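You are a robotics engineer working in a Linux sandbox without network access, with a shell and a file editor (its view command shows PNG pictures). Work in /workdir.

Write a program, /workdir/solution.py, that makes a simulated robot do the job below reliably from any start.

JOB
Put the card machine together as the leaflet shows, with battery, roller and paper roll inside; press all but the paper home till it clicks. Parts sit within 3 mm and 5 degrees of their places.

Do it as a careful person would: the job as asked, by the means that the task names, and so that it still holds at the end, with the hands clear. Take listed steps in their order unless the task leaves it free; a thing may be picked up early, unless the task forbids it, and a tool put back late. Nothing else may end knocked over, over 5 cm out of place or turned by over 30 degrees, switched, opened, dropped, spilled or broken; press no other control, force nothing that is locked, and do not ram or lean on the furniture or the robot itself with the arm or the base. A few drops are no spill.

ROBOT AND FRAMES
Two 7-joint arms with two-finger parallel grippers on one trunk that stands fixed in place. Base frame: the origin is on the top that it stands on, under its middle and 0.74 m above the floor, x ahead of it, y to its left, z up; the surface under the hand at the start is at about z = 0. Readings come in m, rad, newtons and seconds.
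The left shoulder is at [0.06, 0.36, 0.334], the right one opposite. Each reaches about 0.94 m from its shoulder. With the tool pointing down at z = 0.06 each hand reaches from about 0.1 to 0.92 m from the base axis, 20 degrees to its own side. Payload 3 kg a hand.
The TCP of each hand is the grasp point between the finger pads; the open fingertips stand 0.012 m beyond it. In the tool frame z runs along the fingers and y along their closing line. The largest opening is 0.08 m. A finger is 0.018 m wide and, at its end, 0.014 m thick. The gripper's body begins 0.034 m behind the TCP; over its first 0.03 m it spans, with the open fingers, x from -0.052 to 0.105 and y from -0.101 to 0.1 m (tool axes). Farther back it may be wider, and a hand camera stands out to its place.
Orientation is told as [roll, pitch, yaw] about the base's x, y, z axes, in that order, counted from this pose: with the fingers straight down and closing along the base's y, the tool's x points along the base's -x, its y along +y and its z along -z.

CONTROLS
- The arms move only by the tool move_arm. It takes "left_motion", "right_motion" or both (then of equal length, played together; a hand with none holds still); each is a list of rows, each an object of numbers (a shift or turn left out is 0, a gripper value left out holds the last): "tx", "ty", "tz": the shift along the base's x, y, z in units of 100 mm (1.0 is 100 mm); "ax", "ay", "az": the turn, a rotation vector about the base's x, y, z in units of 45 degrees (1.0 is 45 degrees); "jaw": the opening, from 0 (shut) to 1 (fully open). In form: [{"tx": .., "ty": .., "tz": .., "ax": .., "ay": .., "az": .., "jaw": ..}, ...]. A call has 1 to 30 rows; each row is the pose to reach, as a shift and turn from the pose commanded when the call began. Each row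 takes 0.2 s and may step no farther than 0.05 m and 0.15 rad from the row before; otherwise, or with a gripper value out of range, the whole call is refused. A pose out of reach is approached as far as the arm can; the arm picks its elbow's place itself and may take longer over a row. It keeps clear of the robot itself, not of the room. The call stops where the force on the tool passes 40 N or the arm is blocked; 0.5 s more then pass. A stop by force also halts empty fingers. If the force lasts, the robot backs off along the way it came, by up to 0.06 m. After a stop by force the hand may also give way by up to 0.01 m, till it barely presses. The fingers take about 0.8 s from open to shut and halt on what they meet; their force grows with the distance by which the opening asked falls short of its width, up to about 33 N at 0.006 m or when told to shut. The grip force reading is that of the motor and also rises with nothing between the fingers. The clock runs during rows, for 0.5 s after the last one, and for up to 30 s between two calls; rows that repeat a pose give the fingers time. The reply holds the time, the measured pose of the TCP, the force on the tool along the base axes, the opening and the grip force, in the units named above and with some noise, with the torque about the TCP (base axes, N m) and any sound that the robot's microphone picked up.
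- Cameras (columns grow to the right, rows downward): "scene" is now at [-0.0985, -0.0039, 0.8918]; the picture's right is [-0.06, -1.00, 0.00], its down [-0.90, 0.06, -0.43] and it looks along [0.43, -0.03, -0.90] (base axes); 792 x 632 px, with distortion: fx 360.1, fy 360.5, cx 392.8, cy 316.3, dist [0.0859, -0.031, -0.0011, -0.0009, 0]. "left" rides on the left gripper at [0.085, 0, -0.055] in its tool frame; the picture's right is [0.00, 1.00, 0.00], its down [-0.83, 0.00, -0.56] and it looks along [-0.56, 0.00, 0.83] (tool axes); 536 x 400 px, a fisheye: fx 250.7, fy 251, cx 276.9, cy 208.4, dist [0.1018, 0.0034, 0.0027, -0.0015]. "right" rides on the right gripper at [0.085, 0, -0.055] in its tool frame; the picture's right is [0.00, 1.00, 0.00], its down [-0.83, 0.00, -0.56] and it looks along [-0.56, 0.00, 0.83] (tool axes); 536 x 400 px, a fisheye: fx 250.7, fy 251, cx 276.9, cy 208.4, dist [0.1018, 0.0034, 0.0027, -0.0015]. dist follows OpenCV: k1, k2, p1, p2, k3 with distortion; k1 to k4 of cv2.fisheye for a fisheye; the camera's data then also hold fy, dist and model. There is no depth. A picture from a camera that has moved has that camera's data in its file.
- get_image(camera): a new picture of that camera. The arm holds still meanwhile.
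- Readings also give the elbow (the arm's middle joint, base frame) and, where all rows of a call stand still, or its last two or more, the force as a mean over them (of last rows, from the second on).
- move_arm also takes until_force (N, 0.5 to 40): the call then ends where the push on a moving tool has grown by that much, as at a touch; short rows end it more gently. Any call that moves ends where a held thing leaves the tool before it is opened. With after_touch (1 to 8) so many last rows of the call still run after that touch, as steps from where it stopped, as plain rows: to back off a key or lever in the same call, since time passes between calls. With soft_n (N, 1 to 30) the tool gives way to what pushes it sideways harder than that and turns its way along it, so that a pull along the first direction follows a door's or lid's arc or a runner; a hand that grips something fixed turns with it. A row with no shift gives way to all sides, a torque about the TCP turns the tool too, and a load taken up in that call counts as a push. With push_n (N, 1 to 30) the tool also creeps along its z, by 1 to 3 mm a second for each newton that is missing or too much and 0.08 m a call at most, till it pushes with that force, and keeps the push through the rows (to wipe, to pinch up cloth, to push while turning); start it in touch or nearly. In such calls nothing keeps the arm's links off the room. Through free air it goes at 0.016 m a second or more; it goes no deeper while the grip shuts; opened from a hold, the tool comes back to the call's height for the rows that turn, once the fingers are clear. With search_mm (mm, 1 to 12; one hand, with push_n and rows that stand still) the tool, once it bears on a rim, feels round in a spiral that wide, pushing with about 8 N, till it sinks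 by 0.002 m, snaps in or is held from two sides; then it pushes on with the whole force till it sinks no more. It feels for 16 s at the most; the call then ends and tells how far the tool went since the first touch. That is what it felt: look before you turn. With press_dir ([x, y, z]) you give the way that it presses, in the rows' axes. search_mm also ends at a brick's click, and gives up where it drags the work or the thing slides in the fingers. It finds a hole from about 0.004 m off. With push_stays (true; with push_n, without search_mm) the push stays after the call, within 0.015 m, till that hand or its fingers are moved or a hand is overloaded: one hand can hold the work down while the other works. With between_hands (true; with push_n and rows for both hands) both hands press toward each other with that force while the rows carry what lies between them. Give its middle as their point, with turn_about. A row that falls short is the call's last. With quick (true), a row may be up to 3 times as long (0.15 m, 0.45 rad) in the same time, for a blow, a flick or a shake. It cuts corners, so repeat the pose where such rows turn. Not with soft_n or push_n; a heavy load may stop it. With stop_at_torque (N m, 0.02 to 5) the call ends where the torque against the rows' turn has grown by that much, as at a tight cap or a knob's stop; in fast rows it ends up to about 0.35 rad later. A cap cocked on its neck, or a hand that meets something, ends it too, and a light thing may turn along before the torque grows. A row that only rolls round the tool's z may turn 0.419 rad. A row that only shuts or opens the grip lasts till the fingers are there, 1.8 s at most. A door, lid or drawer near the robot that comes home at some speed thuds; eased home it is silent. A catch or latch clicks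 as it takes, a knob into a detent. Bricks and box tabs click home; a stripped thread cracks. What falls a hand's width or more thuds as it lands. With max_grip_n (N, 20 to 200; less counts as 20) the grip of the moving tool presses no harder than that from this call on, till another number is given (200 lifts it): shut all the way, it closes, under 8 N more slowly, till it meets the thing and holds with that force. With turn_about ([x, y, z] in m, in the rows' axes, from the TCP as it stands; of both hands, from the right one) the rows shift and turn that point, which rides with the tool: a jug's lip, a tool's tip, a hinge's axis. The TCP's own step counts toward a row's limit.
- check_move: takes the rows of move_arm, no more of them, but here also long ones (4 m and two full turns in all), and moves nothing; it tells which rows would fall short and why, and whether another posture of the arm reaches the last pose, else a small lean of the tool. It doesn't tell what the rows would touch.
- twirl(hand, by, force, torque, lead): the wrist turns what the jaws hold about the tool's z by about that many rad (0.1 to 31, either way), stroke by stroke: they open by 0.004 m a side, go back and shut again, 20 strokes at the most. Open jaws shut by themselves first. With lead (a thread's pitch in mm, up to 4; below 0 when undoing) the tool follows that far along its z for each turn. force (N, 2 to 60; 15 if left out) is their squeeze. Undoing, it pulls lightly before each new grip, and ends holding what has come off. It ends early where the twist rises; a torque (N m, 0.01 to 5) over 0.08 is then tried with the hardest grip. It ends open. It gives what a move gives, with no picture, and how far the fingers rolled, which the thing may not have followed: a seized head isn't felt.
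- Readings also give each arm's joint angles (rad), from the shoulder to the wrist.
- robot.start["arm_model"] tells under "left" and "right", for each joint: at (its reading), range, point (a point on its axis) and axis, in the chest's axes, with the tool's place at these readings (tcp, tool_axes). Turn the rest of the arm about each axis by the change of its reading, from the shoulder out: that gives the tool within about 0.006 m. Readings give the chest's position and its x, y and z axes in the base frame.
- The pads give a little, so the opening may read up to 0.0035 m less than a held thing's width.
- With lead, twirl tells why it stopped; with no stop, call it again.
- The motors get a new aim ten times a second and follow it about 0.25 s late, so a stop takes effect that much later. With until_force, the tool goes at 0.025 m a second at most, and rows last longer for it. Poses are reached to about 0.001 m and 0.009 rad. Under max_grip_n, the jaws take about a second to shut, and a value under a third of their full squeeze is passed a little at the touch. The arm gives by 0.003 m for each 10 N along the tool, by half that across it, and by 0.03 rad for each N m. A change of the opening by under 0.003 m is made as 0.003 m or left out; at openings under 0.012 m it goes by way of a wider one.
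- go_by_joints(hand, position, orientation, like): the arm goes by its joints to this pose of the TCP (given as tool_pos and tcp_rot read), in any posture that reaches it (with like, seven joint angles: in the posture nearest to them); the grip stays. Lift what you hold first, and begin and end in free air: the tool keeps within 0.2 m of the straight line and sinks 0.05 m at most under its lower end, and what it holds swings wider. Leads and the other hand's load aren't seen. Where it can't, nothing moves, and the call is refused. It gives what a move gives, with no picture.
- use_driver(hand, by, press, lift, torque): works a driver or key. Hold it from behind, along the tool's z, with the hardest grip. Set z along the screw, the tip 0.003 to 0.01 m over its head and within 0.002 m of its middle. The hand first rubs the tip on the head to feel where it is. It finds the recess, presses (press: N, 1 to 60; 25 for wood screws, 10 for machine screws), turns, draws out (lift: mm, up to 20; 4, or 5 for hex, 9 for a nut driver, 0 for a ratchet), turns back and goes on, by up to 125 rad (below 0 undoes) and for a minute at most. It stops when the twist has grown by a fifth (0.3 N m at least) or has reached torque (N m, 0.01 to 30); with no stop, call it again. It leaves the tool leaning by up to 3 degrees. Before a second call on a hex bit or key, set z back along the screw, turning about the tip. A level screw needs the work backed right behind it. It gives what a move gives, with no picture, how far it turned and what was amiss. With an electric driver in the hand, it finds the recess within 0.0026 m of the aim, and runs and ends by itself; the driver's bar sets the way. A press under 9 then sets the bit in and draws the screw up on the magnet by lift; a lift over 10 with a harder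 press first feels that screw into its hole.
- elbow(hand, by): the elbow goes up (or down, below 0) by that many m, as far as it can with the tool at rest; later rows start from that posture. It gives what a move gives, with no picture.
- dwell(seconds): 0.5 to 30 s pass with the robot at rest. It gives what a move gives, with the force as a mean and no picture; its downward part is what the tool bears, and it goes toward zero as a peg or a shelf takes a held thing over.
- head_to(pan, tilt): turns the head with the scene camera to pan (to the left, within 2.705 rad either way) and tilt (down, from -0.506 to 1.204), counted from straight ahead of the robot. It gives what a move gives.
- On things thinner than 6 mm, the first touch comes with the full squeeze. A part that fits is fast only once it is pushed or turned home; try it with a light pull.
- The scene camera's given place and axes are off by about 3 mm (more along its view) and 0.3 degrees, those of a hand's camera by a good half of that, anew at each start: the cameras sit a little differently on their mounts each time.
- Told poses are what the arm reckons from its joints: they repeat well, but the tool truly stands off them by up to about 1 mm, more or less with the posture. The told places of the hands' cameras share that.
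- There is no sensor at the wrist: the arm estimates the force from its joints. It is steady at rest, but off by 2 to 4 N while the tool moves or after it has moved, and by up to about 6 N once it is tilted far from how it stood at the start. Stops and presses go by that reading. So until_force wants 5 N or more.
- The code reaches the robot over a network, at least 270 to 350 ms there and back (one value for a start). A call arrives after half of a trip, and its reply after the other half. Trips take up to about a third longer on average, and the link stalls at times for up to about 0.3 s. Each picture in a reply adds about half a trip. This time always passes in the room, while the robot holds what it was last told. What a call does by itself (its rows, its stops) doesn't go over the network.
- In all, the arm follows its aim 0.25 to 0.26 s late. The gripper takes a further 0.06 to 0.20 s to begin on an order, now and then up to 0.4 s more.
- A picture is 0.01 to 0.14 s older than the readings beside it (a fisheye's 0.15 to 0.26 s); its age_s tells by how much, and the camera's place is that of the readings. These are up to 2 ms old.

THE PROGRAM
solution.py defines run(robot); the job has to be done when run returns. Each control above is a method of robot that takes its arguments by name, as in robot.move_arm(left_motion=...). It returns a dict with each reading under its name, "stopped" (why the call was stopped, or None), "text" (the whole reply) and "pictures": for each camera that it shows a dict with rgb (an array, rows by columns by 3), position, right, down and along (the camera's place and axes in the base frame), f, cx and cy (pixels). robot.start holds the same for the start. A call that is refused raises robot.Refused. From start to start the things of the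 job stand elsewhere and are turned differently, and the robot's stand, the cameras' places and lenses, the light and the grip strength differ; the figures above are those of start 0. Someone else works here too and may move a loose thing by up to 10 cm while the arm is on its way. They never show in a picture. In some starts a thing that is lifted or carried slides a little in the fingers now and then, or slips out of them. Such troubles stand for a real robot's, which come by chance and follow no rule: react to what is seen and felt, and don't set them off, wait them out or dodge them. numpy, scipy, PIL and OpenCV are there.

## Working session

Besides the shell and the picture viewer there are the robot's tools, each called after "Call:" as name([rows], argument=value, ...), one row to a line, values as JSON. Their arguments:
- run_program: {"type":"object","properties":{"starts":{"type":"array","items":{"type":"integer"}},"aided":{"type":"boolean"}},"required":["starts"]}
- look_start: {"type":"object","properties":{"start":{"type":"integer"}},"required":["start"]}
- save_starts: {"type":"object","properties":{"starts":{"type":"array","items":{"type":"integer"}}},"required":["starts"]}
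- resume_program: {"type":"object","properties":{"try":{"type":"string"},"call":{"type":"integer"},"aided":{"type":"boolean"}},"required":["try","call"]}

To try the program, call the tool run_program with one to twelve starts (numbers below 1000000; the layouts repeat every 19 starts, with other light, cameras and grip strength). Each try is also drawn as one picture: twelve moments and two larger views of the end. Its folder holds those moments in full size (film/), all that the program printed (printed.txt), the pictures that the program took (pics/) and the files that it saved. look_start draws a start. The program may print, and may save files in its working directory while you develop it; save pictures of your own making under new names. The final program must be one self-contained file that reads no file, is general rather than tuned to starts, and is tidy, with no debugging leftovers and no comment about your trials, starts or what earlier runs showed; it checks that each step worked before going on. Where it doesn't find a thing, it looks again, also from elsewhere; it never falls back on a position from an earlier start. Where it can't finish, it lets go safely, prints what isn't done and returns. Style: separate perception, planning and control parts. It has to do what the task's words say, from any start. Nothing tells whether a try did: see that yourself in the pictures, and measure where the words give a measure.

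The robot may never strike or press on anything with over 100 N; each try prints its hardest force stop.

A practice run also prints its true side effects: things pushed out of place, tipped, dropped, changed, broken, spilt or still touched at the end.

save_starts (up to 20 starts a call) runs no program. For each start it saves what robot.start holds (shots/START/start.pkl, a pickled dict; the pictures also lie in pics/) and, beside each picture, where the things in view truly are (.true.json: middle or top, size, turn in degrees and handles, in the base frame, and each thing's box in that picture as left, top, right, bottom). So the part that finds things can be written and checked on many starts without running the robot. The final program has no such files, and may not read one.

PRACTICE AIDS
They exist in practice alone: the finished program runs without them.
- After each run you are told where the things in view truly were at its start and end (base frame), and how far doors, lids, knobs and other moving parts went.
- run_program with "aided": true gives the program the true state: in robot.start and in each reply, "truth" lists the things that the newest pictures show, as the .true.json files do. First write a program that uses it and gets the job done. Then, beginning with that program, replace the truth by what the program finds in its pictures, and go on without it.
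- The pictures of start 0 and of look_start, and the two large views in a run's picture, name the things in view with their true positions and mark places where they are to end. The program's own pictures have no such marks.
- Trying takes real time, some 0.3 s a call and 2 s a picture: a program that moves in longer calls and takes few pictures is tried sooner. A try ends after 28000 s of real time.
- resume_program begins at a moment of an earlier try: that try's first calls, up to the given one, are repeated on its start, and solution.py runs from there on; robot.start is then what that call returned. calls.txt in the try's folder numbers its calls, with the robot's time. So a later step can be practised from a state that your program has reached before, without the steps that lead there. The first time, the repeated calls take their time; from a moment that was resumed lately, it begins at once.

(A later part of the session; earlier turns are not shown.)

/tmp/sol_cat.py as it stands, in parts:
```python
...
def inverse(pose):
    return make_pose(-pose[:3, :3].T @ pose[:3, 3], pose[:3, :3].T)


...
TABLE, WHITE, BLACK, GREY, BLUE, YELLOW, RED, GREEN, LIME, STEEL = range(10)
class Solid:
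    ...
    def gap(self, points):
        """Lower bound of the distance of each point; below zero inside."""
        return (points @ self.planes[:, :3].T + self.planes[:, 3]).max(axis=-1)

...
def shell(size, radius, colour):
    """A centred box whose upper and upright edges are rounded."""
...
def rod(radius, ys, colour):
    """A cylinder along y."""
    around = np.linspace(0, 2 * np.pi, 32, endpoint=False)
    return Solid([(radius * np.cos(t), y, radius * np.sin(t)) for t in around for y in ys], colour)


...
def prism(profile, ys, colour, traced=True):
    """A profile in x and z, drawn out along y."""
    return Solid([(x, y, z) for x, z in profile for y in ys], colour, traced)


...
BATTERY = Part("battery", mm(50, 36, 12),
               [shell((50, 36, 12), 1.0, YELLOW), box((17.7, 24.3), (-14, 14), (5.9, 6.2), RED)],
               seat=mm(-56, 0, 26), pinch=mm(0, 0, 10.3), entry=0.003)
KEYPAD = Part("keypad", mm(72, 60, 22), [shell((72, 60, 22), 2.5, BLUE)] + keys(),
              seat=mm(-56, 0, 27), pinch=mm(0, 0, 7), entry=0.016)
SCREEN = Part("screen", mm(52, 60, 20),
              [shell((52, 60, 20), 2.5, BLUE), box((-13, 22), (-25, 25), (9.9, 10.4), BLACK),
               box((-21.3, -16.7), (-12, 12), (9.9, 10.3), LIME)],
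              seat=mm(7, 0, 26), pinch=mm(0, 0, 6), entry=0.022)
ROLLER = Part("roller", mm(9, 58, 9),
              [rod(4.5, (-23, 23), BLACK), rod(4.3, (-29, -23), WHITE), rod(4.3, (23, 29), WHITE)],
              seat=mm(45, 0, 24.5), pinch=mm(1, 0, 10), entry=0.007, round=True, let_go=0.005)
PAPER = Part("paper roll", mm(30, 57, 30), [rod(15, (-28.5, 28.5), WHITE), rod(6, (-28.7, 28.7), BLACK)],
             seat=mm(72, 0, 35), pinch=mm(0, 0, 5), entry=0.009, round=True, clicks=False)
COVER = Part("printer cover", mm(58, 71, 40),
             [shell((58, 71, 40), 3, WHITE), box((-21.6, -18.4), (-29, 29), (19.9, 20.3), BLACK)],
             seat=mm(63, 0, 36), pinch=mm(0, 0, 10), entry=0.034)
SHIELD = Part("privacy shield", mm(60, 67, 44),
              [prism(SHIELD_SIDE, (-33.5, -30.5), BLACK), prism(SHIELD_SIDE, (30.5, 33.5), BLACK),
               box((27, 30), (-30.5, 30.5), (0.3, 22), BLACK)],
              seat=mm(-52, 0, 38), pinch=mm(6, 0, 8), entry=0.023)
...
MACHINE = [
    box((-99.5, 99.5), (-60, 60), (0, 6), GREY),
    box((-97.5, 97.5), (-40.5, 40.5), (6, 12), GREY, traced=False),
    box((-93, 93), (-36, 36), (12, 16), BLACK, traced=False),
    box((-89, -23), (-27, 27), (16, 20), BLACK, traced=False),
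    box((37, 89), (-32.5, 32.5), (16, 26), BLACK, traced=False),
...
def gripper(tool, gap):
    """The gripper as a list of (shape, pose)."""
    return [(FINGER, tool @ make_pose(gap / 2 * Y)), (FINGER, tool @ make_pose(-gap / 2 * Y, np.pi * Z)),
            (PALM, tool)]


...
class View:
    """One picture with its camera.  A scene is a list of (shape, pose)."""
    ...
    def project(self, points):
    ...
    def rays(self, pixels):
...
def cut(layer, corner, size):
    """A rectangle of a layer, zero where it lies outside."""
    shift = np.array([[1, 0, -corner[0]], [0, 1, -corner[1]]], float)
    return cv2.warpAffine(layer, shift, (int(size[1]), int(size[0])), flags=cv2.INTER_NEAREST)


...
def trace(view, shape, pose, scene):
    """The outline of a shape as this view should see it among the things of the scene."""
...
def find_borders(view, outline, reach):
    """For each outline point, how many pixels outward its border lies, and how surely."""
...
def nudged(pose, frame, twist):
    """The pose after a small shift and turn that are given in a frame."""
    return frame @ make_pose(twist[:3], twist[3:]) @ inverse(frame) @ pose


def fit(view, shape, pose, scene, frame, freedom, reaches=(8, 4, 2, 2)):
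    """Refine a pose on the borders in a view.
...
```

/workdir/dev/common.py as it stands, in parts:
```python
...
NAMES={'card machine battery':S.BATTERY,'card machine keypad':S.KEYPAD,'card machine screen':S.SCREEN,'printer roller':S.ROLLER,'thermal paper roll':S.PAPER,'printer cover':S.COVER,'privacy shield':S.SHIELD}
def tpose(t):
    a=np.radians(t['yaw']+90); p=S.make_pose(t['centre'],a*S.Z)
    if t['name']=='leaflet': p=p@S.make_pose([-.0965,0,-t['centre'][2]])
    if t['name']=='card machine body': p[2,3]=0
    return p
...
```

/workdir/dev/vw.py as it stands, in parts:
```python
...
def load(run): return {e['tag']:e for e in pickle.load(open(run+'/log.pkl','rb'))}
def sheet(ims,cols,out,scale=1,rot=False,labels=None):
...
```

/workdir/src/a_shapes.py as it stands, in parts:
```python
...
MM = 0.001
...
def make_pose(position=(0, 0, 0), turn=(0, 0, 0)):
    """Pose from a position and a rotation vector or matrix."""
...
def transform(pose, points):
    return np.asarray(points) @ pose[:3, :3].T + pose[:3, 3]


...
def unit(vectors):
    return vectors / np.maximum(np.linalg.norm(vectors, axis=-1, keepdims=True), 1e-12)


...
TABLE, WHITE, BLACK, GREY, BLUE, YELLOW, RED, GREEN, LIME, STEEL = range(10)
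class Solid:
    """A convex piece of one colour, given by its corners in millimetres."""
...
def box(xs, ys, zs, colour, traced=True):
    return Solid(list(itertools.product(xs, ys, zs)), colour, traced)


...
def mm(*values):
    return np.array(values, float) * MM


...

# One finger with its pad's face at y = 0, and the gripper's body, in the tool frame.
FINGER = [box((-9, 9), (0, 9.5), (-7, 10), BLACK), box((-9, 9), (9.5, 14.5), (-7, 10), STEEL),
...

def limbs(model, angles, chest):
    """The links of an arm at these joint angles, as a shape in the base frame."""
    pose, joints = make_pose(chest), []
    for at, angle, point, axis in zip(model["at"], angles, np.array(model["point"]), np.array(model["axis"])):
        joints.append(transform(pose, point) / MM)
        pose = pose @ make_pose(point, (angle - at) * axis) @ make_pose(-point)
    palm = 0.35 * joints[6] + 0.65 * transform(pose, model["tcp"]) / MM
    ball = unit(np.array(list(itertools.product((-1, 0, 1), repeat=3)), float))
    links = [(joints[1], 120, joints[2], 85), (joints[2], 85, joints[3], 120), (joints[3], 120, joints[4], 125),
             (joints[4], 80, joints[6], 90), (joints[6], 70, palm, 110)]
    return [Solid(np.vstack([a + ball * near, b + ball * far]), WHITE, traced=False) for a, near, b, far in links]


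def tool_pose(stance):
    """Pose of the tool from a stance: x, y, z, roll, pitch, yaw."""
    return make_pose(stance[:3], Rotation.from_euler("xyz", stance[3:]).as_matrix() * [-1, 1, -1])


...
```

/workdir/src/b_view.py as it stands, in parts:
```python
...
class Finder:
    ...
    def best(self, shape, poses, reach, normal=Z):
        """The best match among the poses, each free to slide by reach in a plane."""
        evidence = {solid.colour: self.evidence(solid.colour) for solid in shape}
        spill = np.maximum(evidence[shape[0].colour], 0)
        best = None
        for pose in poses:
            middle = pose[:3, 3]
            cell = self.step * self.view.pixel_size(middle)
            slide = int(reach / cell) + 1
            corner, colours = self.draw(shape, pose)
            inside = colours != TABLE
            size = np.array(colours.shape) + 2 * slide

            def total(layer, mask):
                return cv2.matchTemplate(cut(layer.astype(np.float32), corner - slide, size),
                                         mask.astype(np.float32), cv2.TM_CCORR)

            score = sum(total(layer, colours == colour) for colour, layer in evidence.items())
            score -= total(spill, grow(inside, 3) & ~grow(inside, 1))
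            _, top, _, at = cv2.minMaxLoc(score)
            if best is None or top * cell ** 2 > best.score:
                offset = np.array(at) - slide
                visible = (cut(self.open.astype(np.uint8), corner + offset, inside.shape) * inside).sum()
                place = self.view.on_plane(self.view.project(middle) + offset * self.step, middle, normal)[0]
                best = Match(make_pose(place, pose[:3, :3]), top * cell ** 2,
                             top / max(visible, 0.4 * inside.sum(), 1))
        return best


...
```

View /workdir/v/a.png

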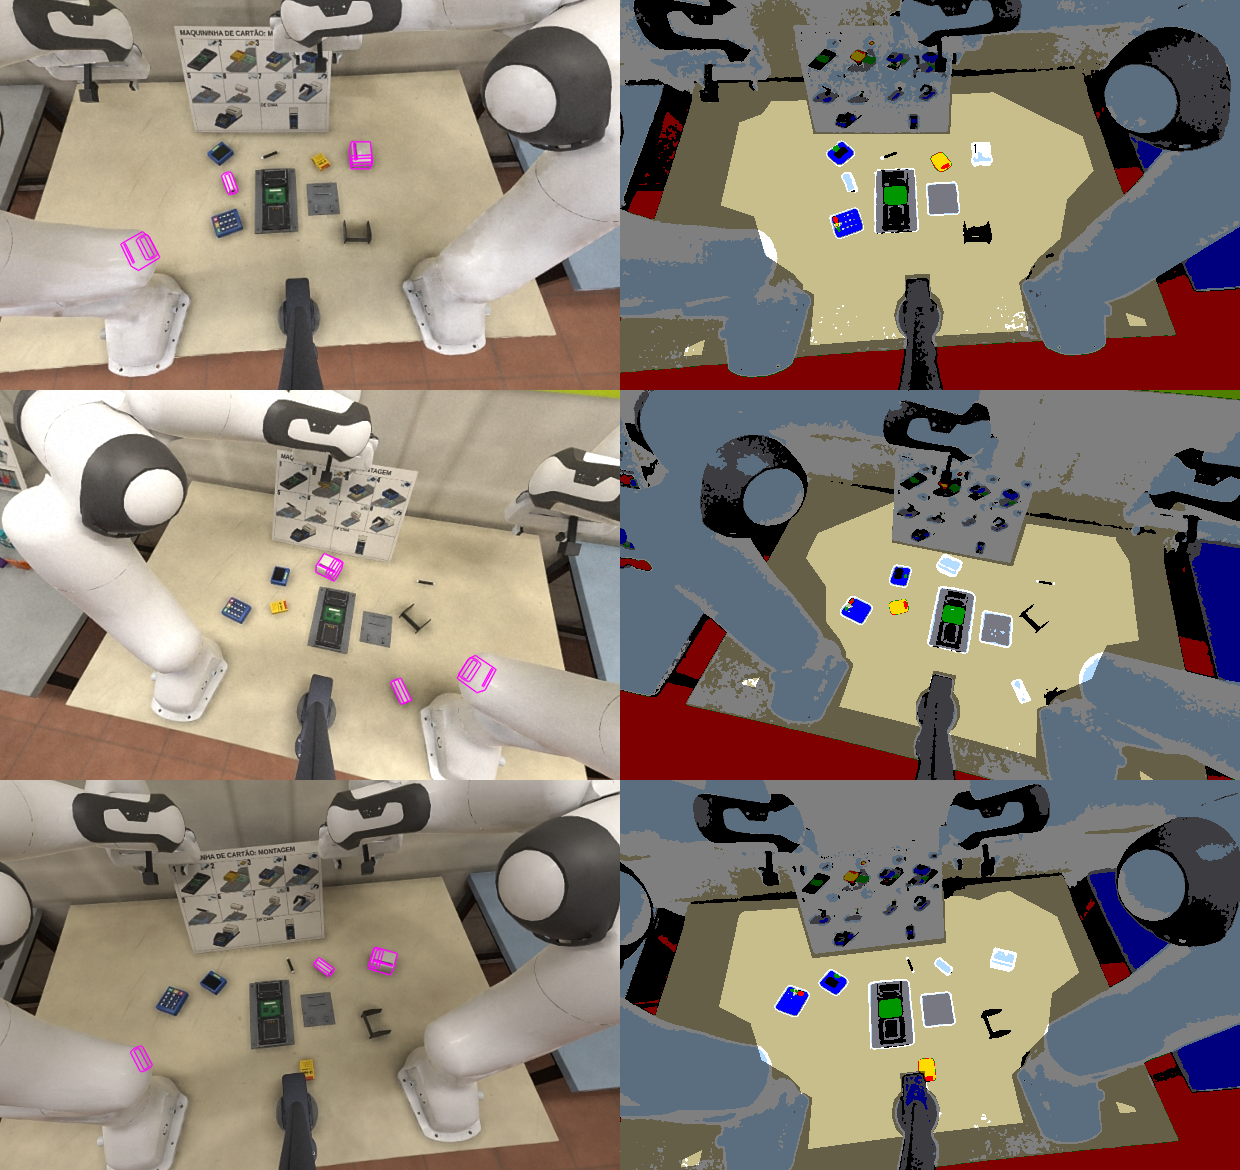

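```bash
cd /workdir && python - <<'EOF'
p='src/a_shapes.py'; s=open(p).read()
a=s.index('def limbs('); b=s.index('def tool_pose(')
s=s[:a]+'''def limbs(model, angles, chest):
    """The links of an arm at these joint angles, as a shape in the base frame."""
    ball = unit(np.array(list(itertools.product((-1, 0, 1), repeat=3)), float))
    pose, knuckles = make_pose(chest), []
    for at, angle, point, axis, (length, radius) in zip(
            model["at"], angles, np.array(model["point"]), np.array(model["axis"]), KNUCKLES):
        knuckles.append(np.vstack([transform(pose, point + end * axis) + radius * ball for end in (-length, length)]))
        pose = pose @ make_pose(point, (angle - at) * axis) @ make_pose(-point)
    tool = pose @ make_pose(model["tcp"], np.transpose(model["tool_axes"]))
    knuckles.append(transform(tool, box((-52, 110), (-102, 102), (-100, 12), WHITE).corners))
    return [Solid(np.vstack(ends) / MM, WHITE, traced=False) for ends in zip(knuckles, knuckles[1:])]


'''+s[b:]
s=s.replace('''# One finger with''','''# For each joint of an arm, half the length of its housing and the housing's radius.
KNUCKLES = mm((0, 70), (75, 70), (0, 75), (70, 70), (0, 125), (75, 70), (40, 80))

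# One finger with''')
open(p,'w').write(s)
p='src/b_view.py'; s=open(p).read()
s=s.replace('0.4 * inside.sum()','0.7 * inside.sum()')
open(p,'w').write(s)
EOF
cd dev; python t_scene.py 1 5 12 14 16 18 11| grep -v L; python -c "
import vw
L=vw.load('../runs/004_start0')
for k,e in L.items():
    if e['cam']!='scene': print(k,e['cam'],e['state'][e['cam']+'_tool_pos'],e['state'][e['cam']+'_tcp_rot'],e['state'][e['cam']+'_finger_gap'],e['state'].get('heard'))
"
```

```text
   |cov 60,90*5,-1 |key 52,84*1,1 |scr 63,93*2,-1 |bat 92,78*3,-1 |pri 55,98*3,-1 |pap 85,88*3,-3 |rol 44,88*3,-2
   |cov 59,92*4,-1 |key 47,76*2,0 |scr 59,85*3,0 |bat 98,88*2,-0 |pri 58,96*3,-0 |pap 77,80*4,-2 |rol 48,92*7,-0
   |cov 69,93*4,-0 |key 46,82*2,-1 |scr 54,88*3,2 |bat 90,82*3,1 |pri 53,100*3,-0 |pap 78,69*4,7 |rol 29,87*4,-0
   |cov 72,99*9,-2 (33,31) |key 44,76*5,-1 |scr 70,92*6,-0 |bat 93,100*6,-1 |pri 72,100*8,-1 |pap 95,98*7,-0 |rol 54,97*9,-1 (28,58)
   |cov 75,82*5,1 |key 43,78*4,-2 |scr 67,91*5,2 |bat 97,96*4,1 |pri 40,99*5,0 |pap 94,96*4,1 |rol 44,97*4,0
   |cov 75,99*7,-1 |key 47,79*5,-1 |scr 58,88*6,1 |bat 85,79*5,2 |pri 84,100*6,0 |pap 86,91*7,4 |rol 57,85*5,1
   |cov 75,79*16,1 |key 51,81*10,1 |scr 64,90*11,1 |bat 21,65*10,1 |pri 78,99*14,1 |pap 85,98*13,0 |rol 38,96*9,5
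battery_hover left [0.4854, -0.0256, 0.0847] [0.002, -0.004, -0.731] 0.08 None
battery_around left [0.4858, -0.0252, 0.0164] [-0.003, 0.004, -0.733] 0.08 None
battery_grip left [0.4859, -0.0252, 0.0163] [-0.004, 0.003, -0.735] 0.0351 None
battery_lift left [0.4848, -0.0247, 0.1202] [0.003, -0.002, -0.735] 0.0351 None
battery_over left [0.2646, -0.0507, 0.062] [-0.002, -0.003, 3.14] 0.0351 None
battery_near left [0.2651, -0.0497, 0.0424] [-0.002, 0.005, 3.14] 0.0351 None
battery_push6 left [0.2652, -0.0504, 0.0389] [-0.004, 0.009, 3.14] 0.0351 None
battery_push12 left [0.265, -0.0504, 0.0385] [0.0, 0.014, 3.138] 0.0351 None
battery_push20 left [0.2647, -0.0507, 0.0378] [0.002, 0.009, 3.138] 0.0352 None
battery_push28 left [0.2648, -0.051, 0.0376] [0.002, 0.009, 3.136] 0.0351 None
battery_done left [0.2666, -0.0483, 0.09] [0.001, 0.0, -3.138] 0.0441 None
keypad_hover right [0.2745, 0.2353, 0.0849] [-0.003, -0.002, 1.986] 0.08 None
keypad_around right [0.2748, 0.2361, 0.0192] [0.0, 0.0, 1.993] 0.08 None
keypad_grip right [0.2747, 0.2361, 0.0192] [0.0, 0.002, 1.993] 0.0594 None
keypad_lift right [0.2736, 0.2355, 0.1194] [0.0, 0.002, 1.993] 0.0594 None
keypad_over right [0.2651, -0.0506, 0.0601] [0.002, -0.002, 0.0] 0.0594 None
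keypad_near right [0.265, -0.0501, 0.0413] [0.002, 0.007, 0.0] 0.0594 None
keypad_push6 right [0.2649, -0.0494, 0.0368] [0.002, 0.007, 0.0] 0.0594 None
keypad_push12 right [0.265, -0.0497, 0.0357] [0.0, 0.003, 0.0] 0.0594 snap
keypad_push20 right [0.265, -0.0496, 0.0357] [0.0, 0.003, 0.0] 0.0594 None
keypad_push28 right [0.2651, -0.0496, 0.0357] [0.0, 0.003, 0.0] 0.0594 None
keypad_done right [0.264, -0.05, 0.0912] [0.002, 0.003, 0.0] 0.0684 None
screen_hover right [0.4627, 0.0674, 0.0856] [0.004, 0.003, 0.56] 0.08 None
screen_around right [0.4623, 0.0671, 0.0193] [-0.002, -0.002, 0.558] 0.08 None
screen_grip right [0.4623, 0.067, 0.0192] [-0.002, -0.002, 0.558] 0.0595 None
screen_lift right [0.4633, 0.0671, 0.1203] [0.005, 0.002, 0.559] 0.0595 None
screen_over right [0.3285, -0.0501, 0.0601] [0.003, 0.0, -0.002] 0.0595 None
screen_near right [0.3272, -0.0496, 0.0408] [-0.005, 0.002, 0.007] 0.0595 None
screen_push6 right [0.3271, -0.0494, 0.0365] [-0.004, 0.0, 0.007] 0.0595 None
screen_push12 right [0.3272, -0.0497, 0.0355] [-0.002, 0.0, 0.007] 0.0595 snap
screen_push20 right [0.3272, -0.0497, 0.0355] [-0.002, 0.0, 0.007] 0.0595 None
screen_push28 right [0.3273, -0.0497, 0.0355] [-0.002, 0.0, 0.007] 0.0595 None
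screen_done right [0.3279, -0.05, 0.0909] [0.0, -0.003, -0.002] 0.0685 None
roller_hover left [0.3791, 0.0981, 0.0844] [0.002, 0.002, -0.473] 0.08 None
roller_around left [0.3785, 0.0979, 0.0175] [0.002, 0.0, -0.475] 0.08 None
roller_grip left [0.3785, 0.098, 0.0174] [0.002, 0.0, -0.466] 0.0568 None
roller_lift left [0.379, 0.0986, 0.1198] [-0.005, 0.005, -0.475] 0.0568 None
roller_over left [0.3663, -0.05, 0.0622] [0.0, -0.002, 0.0] 0.0568 None
roller_near left [0.3655, -0.05, 0.0399] [0.0, 0.005, 0.0] 0.0568 None
roller_done left [0.3657, -0.05, 0.0996] [-0.003, -0.005, 0.0] 0.0658 None
roller_push6 left [0.3667, -0.0501, 0.0417] [0.0, 0.002, -0.002] 0.0 snap
roller_push12 left [0.3667, -0.05, 0.0417] [-0.002, 0.0, 0.0] 0.0 None
roller_push20 left [0.3667, -0.05, 0.0417] [-0.002, 0.0, 0.0] 0.0 None
roller_push28 left [0.3668, -0.0501, 0.0417] [-0.004, 0.002, 0.0] 0.0 None
roller_done2 left [0.3661, -0.05, 0.0998] [-0.004, 0.002, 0.0] 0.08 None
paper_hover left [0.2, -0.2302, 0.0847] [0.003, 0.002, -2.25] 0.08 None
paper_around left [0.2003, -0.2301, 0.0212] [-0.004, -0.004, -2.25] 0.08 None
paper_grip left [0.2001, -0.23, 0.0211] [0.002, 0.0, -2.25] 0.0569 None
paper_lift left [0.1999, -0.2295, 0.1192] [-0.007, 0.001, -2.248] 0.0569 None
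paper_over left [0.393, -0.05, 0.066] [-0.004, -0.004, 0.002] 0.0569 None
paper_near left [0.3928, -0.0494, 0.0418] [-0.004, 0.005, 0.002] 0.0569 None
paper_done left [0.3927, -0.05, 0.1003] [0.002, 0.002, 0.002] 0.065 None
cover_hover left [0.3108, -0.3409, 0.1402] [0.005, 0.0, -0.181] 0.08 None
cover_around left [0.3108, -0.3419, 0.1391] [0.005, 0.0, -0.181] 0.08 None
cover_grip left [0.3108, -0.3419, 0.139] [0.005, 0.0, -0.181] 0.0 None
cover_lift left [0.3108, -0.3419, 0.139] [0.005, 0.0, -0.181] 0.0 None
cover_over left [0.3845, -0.0501, 0.0907] [0.003, 0.006, 3.142] 0.0 None
cover_near left [0.3836, -0.0503, 0.0614] [0.002, 0.002, 3.14] 0.0 None
cover_push6 left [0.3837, -0.0503, 0.0615] [0.002, -0.002, 3.14] 0.0 None
cover_push12 left [0.3837, -0.0503, 0.0614] [0.002, 0.0, 3.14] 0.0 None
cover_push20 left [0.3837, -0.0503, 0.0614] [0.002, 0.004, 3.14] 0.0 None
cover_push28 left [0.3837, -0.0504, 0.0613] [0.002, 0.005, 3.14] 0.0 None
cover_done left [0.3839, -0.0491, 0.0897] [0.0, -0.01, 3.14] 0.079 None
shield_hover right [0.4609, -0.1487, 0.0849] [0.002, 0.002, 0.018] 0.08 None
shield_around right [0.4607, -0.1482, 0.0341] [0.002, 0.0, 0.018] 0.08 None
shield_grip right [0.4608, -0.1482, 0.0341] [0.0, -0.007, 0.017] 0.0673 None
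shield_lift right [0.4606, -0.1492, 0.1193] [0.002, 0.001, 0.017] 0.0673 None
shield_over right [0.2742, -0.0496, 0.075] [-0.005, 0.002, -0.002] 0.0673 None
shield_near right [0.2744, -0.0501, 0.0562] [0.004, -0.007, 0.005] 0.0673 None
shield_push6 right [0.2747, -0.05, 0.0514] [0.004, -0.007, 0.005] 0.0673 None
shield_push12 right [0.2741, -0.0503, 0.0503] [0.0, -0.009, 0.007] 0.0673 snap
shield_push20 right [0.2742, -0.0502, 0.0503] [0.001, -0.007, 0.007] 0.0673 None
shield_push28 right [0.2742, -0.0502, 0.0502] [0.001, -0.009, 0.007] 0.0673 None
shield_done right [0.2742, -0.0501, 0.0922] [-0.003, 0.003, -0.004] 0.0754 None
```

```bash
cd /workdir/dev && cat > t_hand.py <<'EOF'
from common import *
from sol import *
import time
np.set_printoptions(suppress=True,linewidth=200,precision=2)
L=vw.load('../runs/004_start0')
PN=dict(battery=BATTERY,keypad=KEYPAD,screen=SCREEN,roller=ROLLER,paper=PAPER,cover=COVER,shield=SHIELD)
M0=make_pose([.321,-.05,0])
def six(p): return np.r_[p[:3,3]*1000,np.degrees(Rotation.from_matrix(p[:3,:3]).as_rotvec())]
def dots(im,v,shape,pose,scene,k):
    o=trace(v,shape,pose,scene)
    if len(o.points)==0: return
    off,su=find_borders(v,o,2); px=v.project(o.points)
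    for p,n,d,s in zip(px,o.normals,off,su):
        cv2.circle(im,tuple(((p+.5)*k*16-8).astype(int)),20,(0,255,0) if abs(d)<1 and s>.04 else (255,0,255),-1,cv2.LINE_AA,4)
if __name__=='__main__':
  ims=[];seated=[]
  for n,part in PN.items():
    if n=='cover': continue
    for tag in ('over','near','push20'):
        e=L.get(f'{n}_{tag}')
        if not e: continue
        t0=time.time()
        h=e['cam']; v=View(e['pic']); st=e['state']; tool=tool_pose(np.r_[st[h+'_tool_pos'],st[h+'_tcp_rot']]); G=gripper(tool,st[h+'_finger_gap'])
        gz=L[n+'_grip']['state'][h+'_tool_pos'][2]-part.size[2]/2
        guess=make_pose(tool[:3,3]-[0.005*(n=='shield'),0,gz])
        scene=G+[(part.shape,guess)]+[(p.shape,M0@make_pose(p.seat)) for p in seated]
        m,s1=fit(v,MACHINE,M0,scene,M0,[.005,.005,.002,.003,.003,.02])
        p,s2=fit(v,part.shape,guess,G,guess,[.005,.003,.003,.01,.05,.02])
        print(n,tag,h,'M',six(inverse(M0)@m),round(s1,2),'inhand',six(inverse(make_pose(tool[:3,3]))@p)[:3],'rel',six(inverse(m@make_pose(part.seat))@p),round(s2,2),round(time.time()-t0,1))
        if tag=='near':
            im=cv2.resize(e['pic']['rgb'],None,fx=1.25,fy=1.25); dots(im,v,MACHINE,m,scene,1.25); dots(im,v,part.shape,p,G,1.25); ims.append(im)
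    seated.append(part)
  vw.sheet(ims,2,'../v/a.png')
EOF
python t_hand.py
```

```text
battery over left M [-2.49  0.44  0.13 -0.17 -0.11 -0.51] 0.93 inhand [-0.59  1.34 -9.63] rel [ 1.61 -0.43 26.34  0.13  0.17  0.07] 0.83 0.3
battery near left M [-2.67  0.5   0.23 -0.25 -0.1  -0.55] 0.95 inhand [-0.21  1.1  -9.08] rel [ 2.62  0.24  7.18  0.31 -0.44  0.01] 0.76 0.2
battery push20 left M [-2.72  0.37  0.31 -0.16 -0.02 -0.57] 0.93 inhand [ 0.02  1.18 -8.76] rel [ 2.45 -0.5   2.75  0.3  -3.46 -0.11] 0.75 0.2
keypad over right M [ 0.05  0.37 -1.47  0.01 -0.01 -0.15] 0.99 inhand [  0.55   0.66 -10.34] rel [ 0.61 -0.45 24.24  0.04 -0.27 -0.03] 0.86 0.3
keypad near right M [ 0.18  0.39 -1.57 -0.    0.08 -0.21] 0.98 inhand [ -0.09   0.95 -10.39] rel [-0.31  0.25  5.39  0.28  0.37  0.13] 0.77 0.3
keypad push20 right M [ 0.32  0.21 -1.36  0.    0.06 -0.21] 0.93 inhand [  0.05   0.52 -10.28] rel [-0.3   0.5  -0.28  0.14 -0.03  0.06] 0.81 0.3
screen over right M [-1.15  0.43 -1.66 -0.01  0.1  -0.18] 0.93 inhand [ 0.18  0.73 -9.64] rel [ 1.74  0.22 26.14  0.3   0.42  0.09] 0.85 0.2
screen near right M [-0.94  0.4  -1.46  0.01  0.1  -0.18] 0.96 inhand [ 0.35  0.5  -9.65] rel [ 0.42  0.53  6.63 -0.14  1.17  0.56] 0.82 0.2
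screen push20 right M [-0.84  0.4  -1.35  0.01  0.09 -0.2 ] 0.88 inhand [ 0.28  0.59 -9.55] rel [0.28 0.51 1.31 0.02 1.05 0.55] 0.77 0.2
roller over left M [-0.01 -1.61  1.27 -0.    0.04 -0.53] 1.0 inhand [  2.08  -1.07 -10.86] rel [ 2.35  0.98 25.6   0.09 -0.09  0.27] 0.69 0.2
roller near left M [-0.01 -1.67  1.2  -0.    0.03 -0.54] 0.99 inhand [  0.79  -0.82 -10.89] rel [ 0.28  1.28  3.33  0.   -0.06  0.52] 0.12 0.2
roller push20 left M [ 2.55 -1.76  1.3   0.01  0.02 -0.54] 0.99 inhand [  1.04  -1.44 -14.05] rel [-0.83  0.74  1.87  0.07 -0.02  0.32] 0.28 0.2
paper over left M [ 1.42 -0.97 -0.05 -0.    0.02 -0.58] 0.98 inhand [ 1.33 -1.16 -4.62] rel [-0.1   0.53 26.45 -0.33 -0.46  0.67] 0.93 0.2
paper near left M [-0.01 -0.59 -0.04 -0.    0.01 -0.56] 1.0 inhand [ 1.37 -0.94 -4.59] rel [ 1.16  0.97  2.26 -0.21 -0.21  0.74] 0.99 0.2
shield over right M [-0.13  0.27 -1.4   0.   -0.   -0.19] 0.98 inhand [ -4.86   0.39 -12.34] rel [ 0.48  0.35 26.06  0.    1.23 -0.01] 0.7 0.2
shield near right M [-0.15  0.38 -1.49  0.01  0.01 -0.19] 0.99 inhand [ -5.11   0.67 -12.35] rel [0.43 0.03 7.34 0.33 0.77 0.28] 0.55 0.2
shield push20 right M [-0.18  0.28 -1.35  0.    0.02 -0.18] 0.99 inhand [ -5.16   0.47 -12.06] rel [ 0.21 -0.17  1.58  0.12  0.79  0.33] 0.36 0.2
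```

View /workdir/v/a.png

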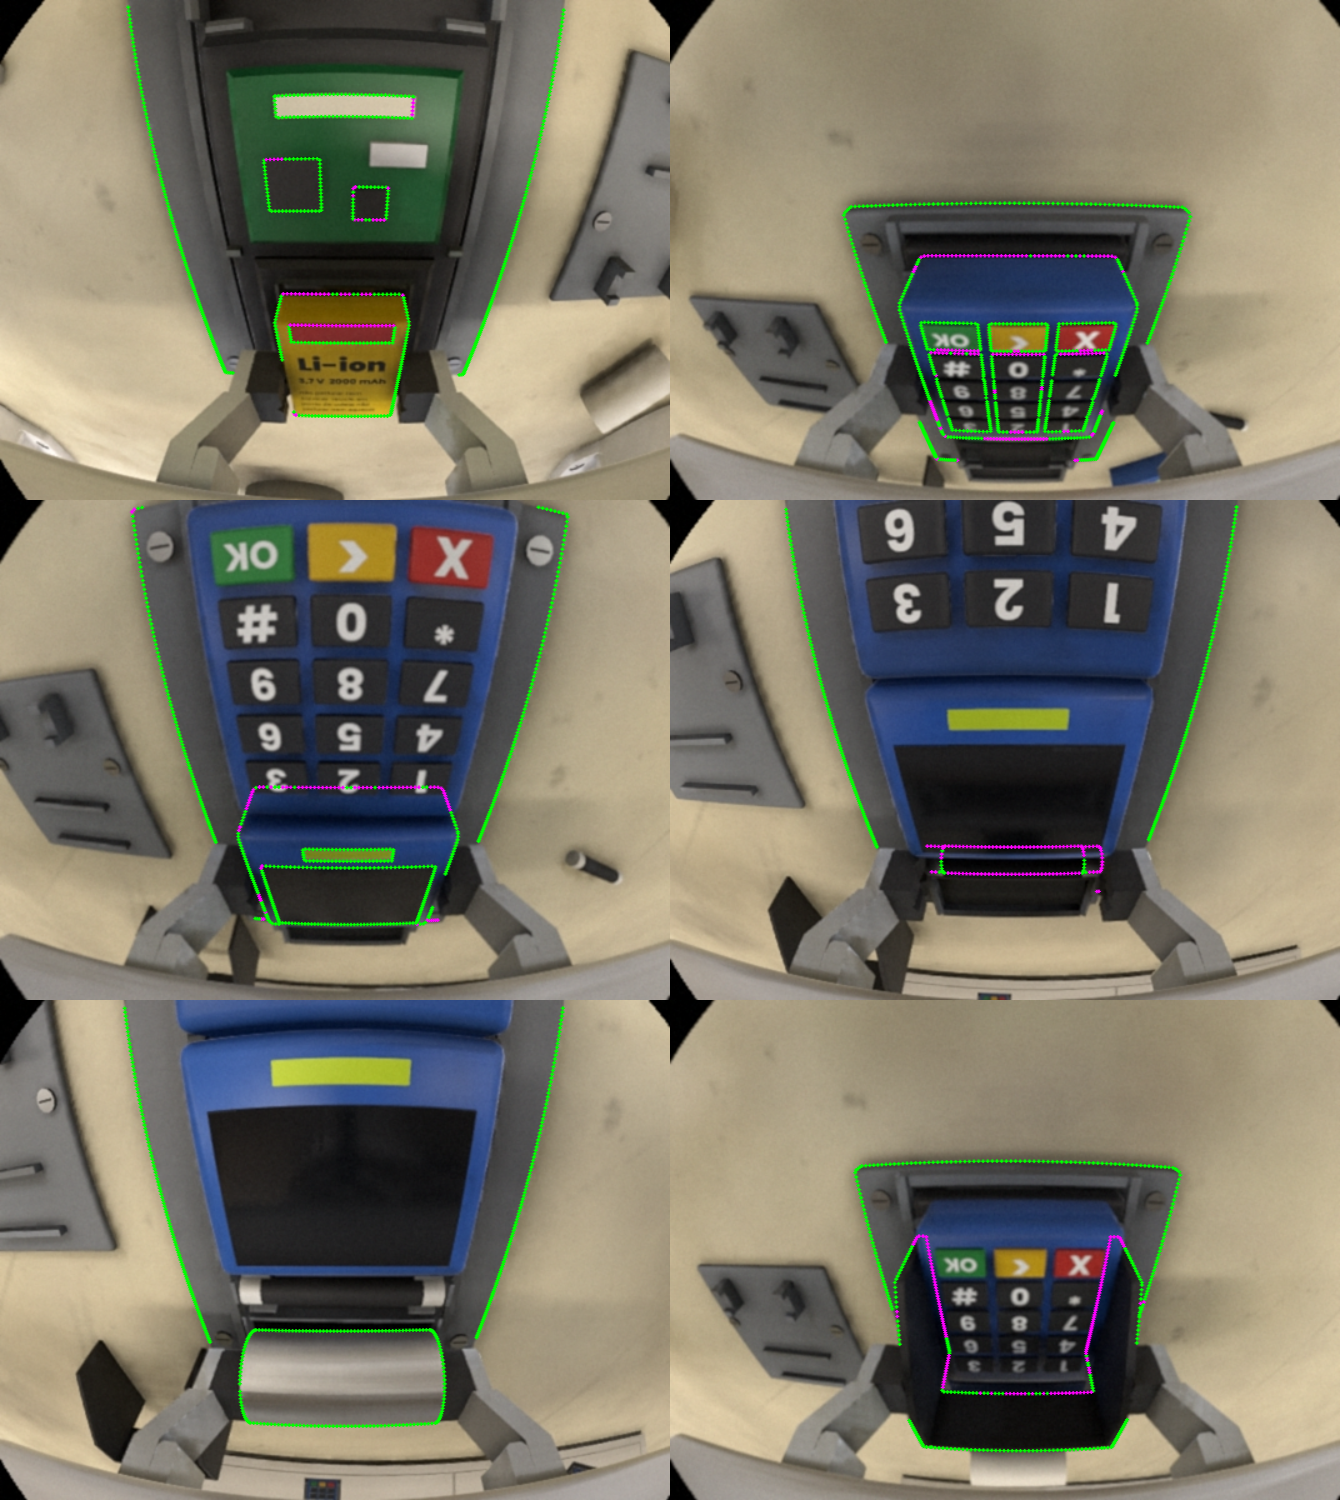

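```bash
cd /workdir/dev && python -c "
import vw
for r in '235':
    L=vw.load(f'../runs/00{r}_start0'); print([(k,e['cam'][0]) for k,e in L.items()])
L=vw.load('../runs/003_start0'); K=[k for k in L if L[k]['cam']!='scene'][:20]
vw.sheet([L[k]['pic']['rgb'] for k in K],4,'../v/a.png',scale=.6,labels=K)
"
```

```text
[('leafA0', 'r'), ('leafA1', 'r'), ('leafA2', 'r'), ('leafA3', 'r'), ('leafB0', 'r'), ('leafB1', 'r'), ('leafB2', 'r'), ('leafB3', 'r'), ('leafC0', 'r'), ('leafC1', 'r'), ('bodytop', 'r'), ('bodytop0', 'r'), ('bodytop1', 'r'), ('bodytop2', 'r'), ('bodyobl0', 'r'), ('bodyobl1', 'r'), ('bodyobl2', 'r'), ('bodyside0', 'r'), ('bodyside1', 'r'), ('bodyside2', 'r'), ('plate', 'r')]
[('covertop', 'r'), ('cover0', 'r'), ('cover1', 'r'), ('cover2', 'r'), ('cover3', 'r'), ('cover4', 'r'), ('rolltop', 'r'), ('roll0', 'r'), ('roll1', 'r'), ('shieldtop', 'r'), ('shield0', 'r'), ('shield1', 'r'), ('shield2', 'r'), ('batterytop', 'r'), ('battery0', 'r'), ('battery1', 'r'), ('cal0', 'r'), ('cal1', 'r'), ('cal2', 'r'), ('cal3', 'r'), ('cal4', 'r'), ('cal5', 'r'), ('cal6', 'r'), ('cal7', 'r'), ('cal8', 'r'), ('cal9', 'r'), ('cal10', 'r'), ('mast0', 'r'), ('mast1', 'r'), ('keypadtop', 'l'), ('keypad0', 'l'), ('keypad1', 'l'), ('keypad2', 'l'), ('screentop', 'l'), ('screen0', 'l'), ('screen1', 'l'), ('rollertop', 'l'), ('roller0', 'l'), ('roller1', 'l'), ('hand0', 'r'), ('hand0s', 's'), ('hand1', 'r'), ('hand2', 'r'), ('hand3', 'r'), ('closed', 'l')]
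[('parked', 's'), ('papertop', 'r'), ('s', 's'), ('covertop', 'l'), ('cover0', 'l'), ('cover1', 'l'), ('coverheld', 'l'), ('coverunder', 'r'), ('screenunder', 'r'), ('batteryunder', 'r')]
```

View /workdir/v/a.png

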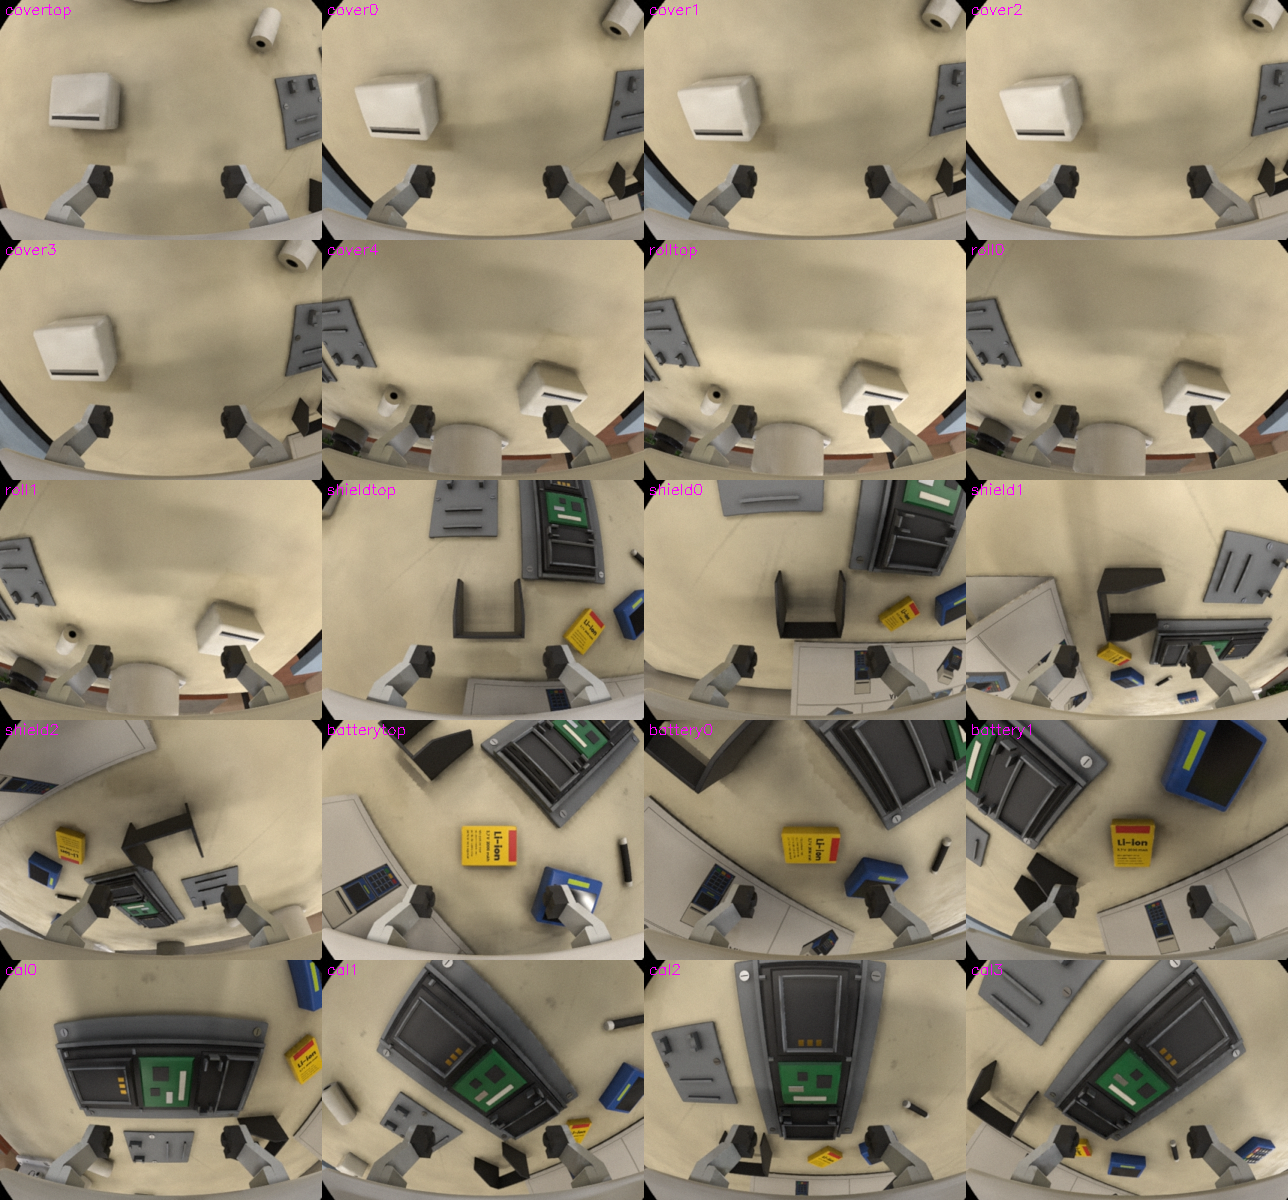

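```bash
cd /workdir/dev && cat > ba.py <<'EOF'
from common import *
from sol import *
from t_hand import dots,six
from scipy.optimize import least_squares
R={r:vw.load(f'../runs/00{r}_start0') for r in '2345'}
M0=make_pose([.321,-.05,0])
def moved(shape,pose): return [Solid(transform(pose,s.corners)/MM,s.colour,s.traced) for s in shape]
def obs(r,tag,part,held=None,seated=(),occl=None):
    e=R[r][tag]; h=e['cam']; st=e['state']; tool=tool_pose(np.r_[st[h+'_tool_pos'],st[h+'_tcp_rot']]); G=gripper(tool,st[h+'_finger_gap'])
    if part is None: pose=M0
    elif held is not None: pose=make_pose(tool[:3,3],tool[:3,:3]*[-1,1,-1])@make_pose([-held[0],0,-held[1]],held[2]*Z)
    else: pose=[tpose(t) for t in e['truth'].values() if NAMES.get(t['name']) is part][0]
    if occl: G=G+[(occl[0].shape,make_pose(tool[:3,3]-[0,0,occl[1]]))]
    return dict(v=View(e['pic']),pose=pose,scene=G,tag=tag,rgb=e['pic']['rgb'],held=held is not None,seated=seated)
def sd(v,solid,pose,rays,ring=None):
    sight=unit(transform(pose,solid.corners)-v.eye); ahead=unit(sight.mean(0))
    if ring is None:
        ac=unit(np.cross(v.pose[:3,1],ahead)); flat=sight@np.array([ac,np.cross(ahead,ac)]).T/(sight@ahead)[:,None]
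        r=cv2.convexHull((1000*flat).astype(np.float32),returnPoints=False)[:,0]; r2=np.roll(r,-1)
        n=-unit(np.cross(sight[r],sight[r2])); k=(rays@n.T).argmax(1); ring=(r[k],r2[k])
    n=-unit(np.cross(sight[ring[0]],sight[ring[1]]))
    return (n*rays).sum(1)*260,ring
def ba(build,P,O,out,iters=4):
    names=list(P); x=np.array([P[k] for k in names],float); x0=x.copy()
    B=lambda x,o:build(o,**dict(zip(names,x)))
    for o in O:
        o['fr']=np.array([.005,.005,.002,.004,.03 if o['held'] else .004,.05])
        o['p'],s=fit(o['v'],B(x,o),o['pose'],o['scene'],o['pose'],o['fr'],(12,6,3,2)); o['tw']=np.r_[six(inverse(o['pose'])@o['p'])]*np.r_[[1e-3]*3,[np.pi/180]*3]
    for it in range(iters):
        H=np.zeros((len(x)+6*len(O),)*2); g=np.zeros(len(H)); rs=[]
        for i,o in enumerate(O):
            v=o['v']; shape=B(x,o); P_=lambda tw:nudged(o['pose'],o['pose'],tw); p=P_(o['tw'])
            ol=trace(v,shape,p,o['scene']); off,su=find_borders(v,ol,3 if it<2 else 2); rays=v.rays(v.project(ol.points)+off[:,None]*ol.normals)
            loc=transform(inverse(p),ol.points); idx=np.array([np.abs(s.gap(loc))+(ol.inner!=s.colour)+(not s.traced) for s in shape]).argmin(0)
            rings={k:sd(v,shape[k],p,rays[idx==k])[1] for k in np.unique(idx)}
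            def res(shape,p):
                r=np.zeros(len(idx))
                for k in rings: r[idx==k]=sd(v,shape[k],p,rays[idx==k],rings[k])[0]
                return r
            r=res(shape,p); J=np.zeros((len(r),len(H)))
            for k in range(len(x)): J[:,k]=(res(B(x+.01*np.eye(len(x))[k],o),p)-r)/.01
            sl=slice(len(x)+6*i,len(x)+6*i+6)
            J[:,sl]=np.array([(res(shape,P_(o['tw']+1e-5*e))-r)/1e-5 for e in np.eye(6)]).T
            w=su/(1+(r/(2,1.2,.8,.8,.6,.6)[it])**2)**2; H+=(J.T*w)@J; g+=(J.T*w)@r
            H[sl,sl]+=np.diag(4/o['fr']**2); g[sl]+=4*o['tw']/o['fr']**2; rs.append(f"{o['tag']}:{np.median(abs(r)):.2f}")
        H[:len(x),:len(x)]+=np.eye(len(x))*2; g[:len(x)]+=2*(x-x0)
        d=-np.linalg.solve(H,g); x+=d[:len(x)]
        for i,o in enumerate(O): o['tw']+=d[len(x)+6*i:len(x)+6*i+6]
    print(' '.join(rs)); sg=np.sqrt(np.diag(np.linalg.inv(H)))
    print(' '.join(f'{k}={v:.2f}({s:.2f})' for k,v,s in zip(names,x,sg)))
    ims=[]
    for o in O:
        p=nudged(o['pose'],o['pose'],o['tw']); sh=B(x,o); uv=o['v'].project(transform(p,np.vstack([s.corners for s in sh]))); k=min(4,330/np.ptp(uv.clip(0,[536,400]),axis=0).max())
        im=cv2.resize(o['rgb'],None,fx=k,fy=k,interpolation=cv2.INTER_CUBIC); im=(255*(im/255)**.8).astype(np.uint8); dots(im,o['v'],sh,p,o['scene'],k); uv=uv.clip(0,[536,400])
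        ims.append(cut(im,((uv.min(0)+uv.max(0))/2*k-180).astype(int),(360,360)))
    vw.sheet(ims,4,out)
    return x
if __name__=='__main__':
  w=sys.argv[1:]
  if 'b' in w: ba(lambda o,r,a,b,y,z:[shell((50,36,12),r,YELLOW),box((a,b),(-y,y),(5.9,z),RED)],dict(r=1,a=17.7,b=24.3,y=14,z=6.2),
    [obs('3',t,BATTERY) for t in('batterytop','battery0','battery1')]+[obs('4','battery_'+t,BATTERY) for t in('hover','around')]+[obs('4','battery_'+t,BATTERY,(0,.0103,np.pi)) for t in('lift','over')],'../v/b.png')
  if 's' in w: ba(lambda o,r,L,H,a,b,y,z,c,d,y2,z2:[shell((L,60,H),r,BLUE),box((a,b),(-y,y),(H/2-.1,z),BLACK),box((c,d),(-y2,y2),(H/2-.1,z2),LIME)],dict(r=2.5,L=52,H=20,a=-13,b=22,y=25,z=10.4,c=-21.3,d=-16.7,y2=12,z2=10.3),
    [obs('3',t,SCREEN) for t in('screentop','screen0','screen1')]+[obs('4','screen_'+t,SCREEN) for t in('hover','around')]+[obs('4','screen_'+t,SCREEN,(0,.0093,0)) for t in('lift',)],'../v/s.png')
  if 'k' in w: ba(lambda o,r,L,H,x0,dx,dy,a,b,z:[shell((L,60,H),r,BLUE)]+[box(x0+dx*row+np.array([-a,a]),dy*c+np.array([-b,b]),(H/2-.1,z),{-1:GREEN,0:YELLOW,1:RED}[c] if row==0 else BLACK) for row in range(5) for c in(-1,0,1)],dict(r=2.5,L=72,H=22,x0=-25.8,dx=11.8,dy=17.1,a=4.7,b=7.1,z=11.8),
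    [obs('3',t,KEYPAD) for t in('keypadtop','keypad0','keypad1','keypad2')]+[obs('4','keypad_'+t,KEYPAD) for t in('hover','around')]+[obs('4','keypad_'+t,KEYPAD,(0,.0083,0)) for t in('lift','over')],'../v/k.png')
  def shield(o,t,a,b,c,d,e,f):
    P=[(-30,-22),(30,-22),(30,22),(a,22),(e,f),(-30,b)]
    return [prism(P,(-33.5,-t),BLACK),prism(P,(t,33.5),BLACK),box((c,30),(-t,t),(d,22),BLACK)]
  if 'h' in w: ba(shield,dict(t=30.5,a=8,b=2,c=27,d=.3,e=-11,f=12.3),
    [obs('3',t,SHIELD) for t in('shieldtop','shield0','shield1','shield2')]+[obs('4','shield_'+t,SHIELD) for t in('hover','around')]+[obs('4','shield_'+t,SHIELD,(.005,.012,0)) for t in('lift','over')],'../v/h.png')
  if 'r' in w: ba(lambda o,r,y,r2:[rod(r,(-y,y),BLACK),rod(r2,(-29,-y),WHITE),rod(r2,(y,29),WHITE)],dict(r=4.5,y=23,r2=4.3),
    [obs('3',t,ROLLER) for t in('rollertop','roller0','roller1')]+[obs('4','roller_'+t,ROLLER) for t in('hover','around')]+[obs('4','roller_'+t,ROLLER,(0,.012,0)) for t in('grip','lift','over')],'../v/r.png')
  if 'c' in w: ba(lambda o,r,L,H,a,b,y,z:[shell((L,71,H),r,WHITE),box((a,b),(-y,y),(H/2-.1,z),BLACK)],dict(r=3,L=58,H=40,a=-21.6,b=-18.4,y=29,z=20.3),
    [obs('3',t,COVER) for t in('covertop','cover0','cover3')]+[obs('5',t,COVER) for t in('covertop','cover0','cover1','coverheld')],'../v/c.png')
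EOF
(python ba.py b s k > /tmp/o1 2>&1 &) ; python ba.py h r c; sleep 5; cat /tmp/o1; python -c "
import cv2,numpy as np
cv2.imwrite('../v/a.png',np.vstack([cv2.imread(f'../v/{k}.png') for k in 'hr']))
cv2.imwrite('../v/a2.png',np.vstack([cv2.imread(f'../v/{k}.png') for k in 'sc']))"
```

```text
shieldtop:0.17 shield0:0.78 shield1:0.11 shield2:0.15 shield_hover:0.18 shield_around:0.14 shield_lift:0.07 shield_over:0.11
t=31.17(0.04) a=7.98(0.48) b=2.22(0.25) c=27.18(0.17) d=-0.50(0.14) e=-11.01(0.63) f=12.31(0.38)
rollertop:0.11 roller0:0.11 roller1:0.15 roller_hover:0.16 roller_around:0.12 roller_grip:0.12 roller_lift:0.09 roller_over:0.17
r=4.47(0.04) y=23.07(0.08) r2=4.51(0.08)
covertop:0.25 cover0:0.25 cover3:0.22 covertop:0.18 cover0:0.24 cover1:0.28 coverheld:0.16
r=3.67(0.20) L=58.13(0.13) H=40.02(0.19) a=-20.45(0.11) b=-17.86(0.18) y=28.89(0.18) z=20.23(0.16)
batterytop:0.11 battery0:0.25 battery1:0.25 battery_hover:0.13 battery_around:0.16 battery_lift:0.12 battery_over:0.18
r=1.01(0.24) a=18.08(0.13) b=25.33(0.08) y=14.09(0.07) z=6.14(0.15)
screentop:0.06 screen0:0.10 screen1:0.08 screen_hover:0.11 screen_around:0.12 screen_lift:0.10
r=3.07(0.18) L=52.03(0.11) H=20.25(0.13) a=-12.91(0.07) b=21.87(0.10) y=24.91(0.06) z=10.17(0.13) c=-21.11(0.08) d=-16.65(0.11) y2=12.04(0.08) z2=10.24(0.12)
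keypadtop:0.14 keypad0:0.15 keypad1:0.13 keypad2:0.14 keypad_hover:0.18 keypad_around:0.24 keypad_lift:0.21 keypad_over:0.27
r=3.27(0.14) L=72.15(0.09) H=20.38(0.12) x0=-25.80(0.06) dx=11.83(0.02) dy=16.99(0.04) a=4.68(0.02) b=7.12(0.02) z=11.31(0.09)
```

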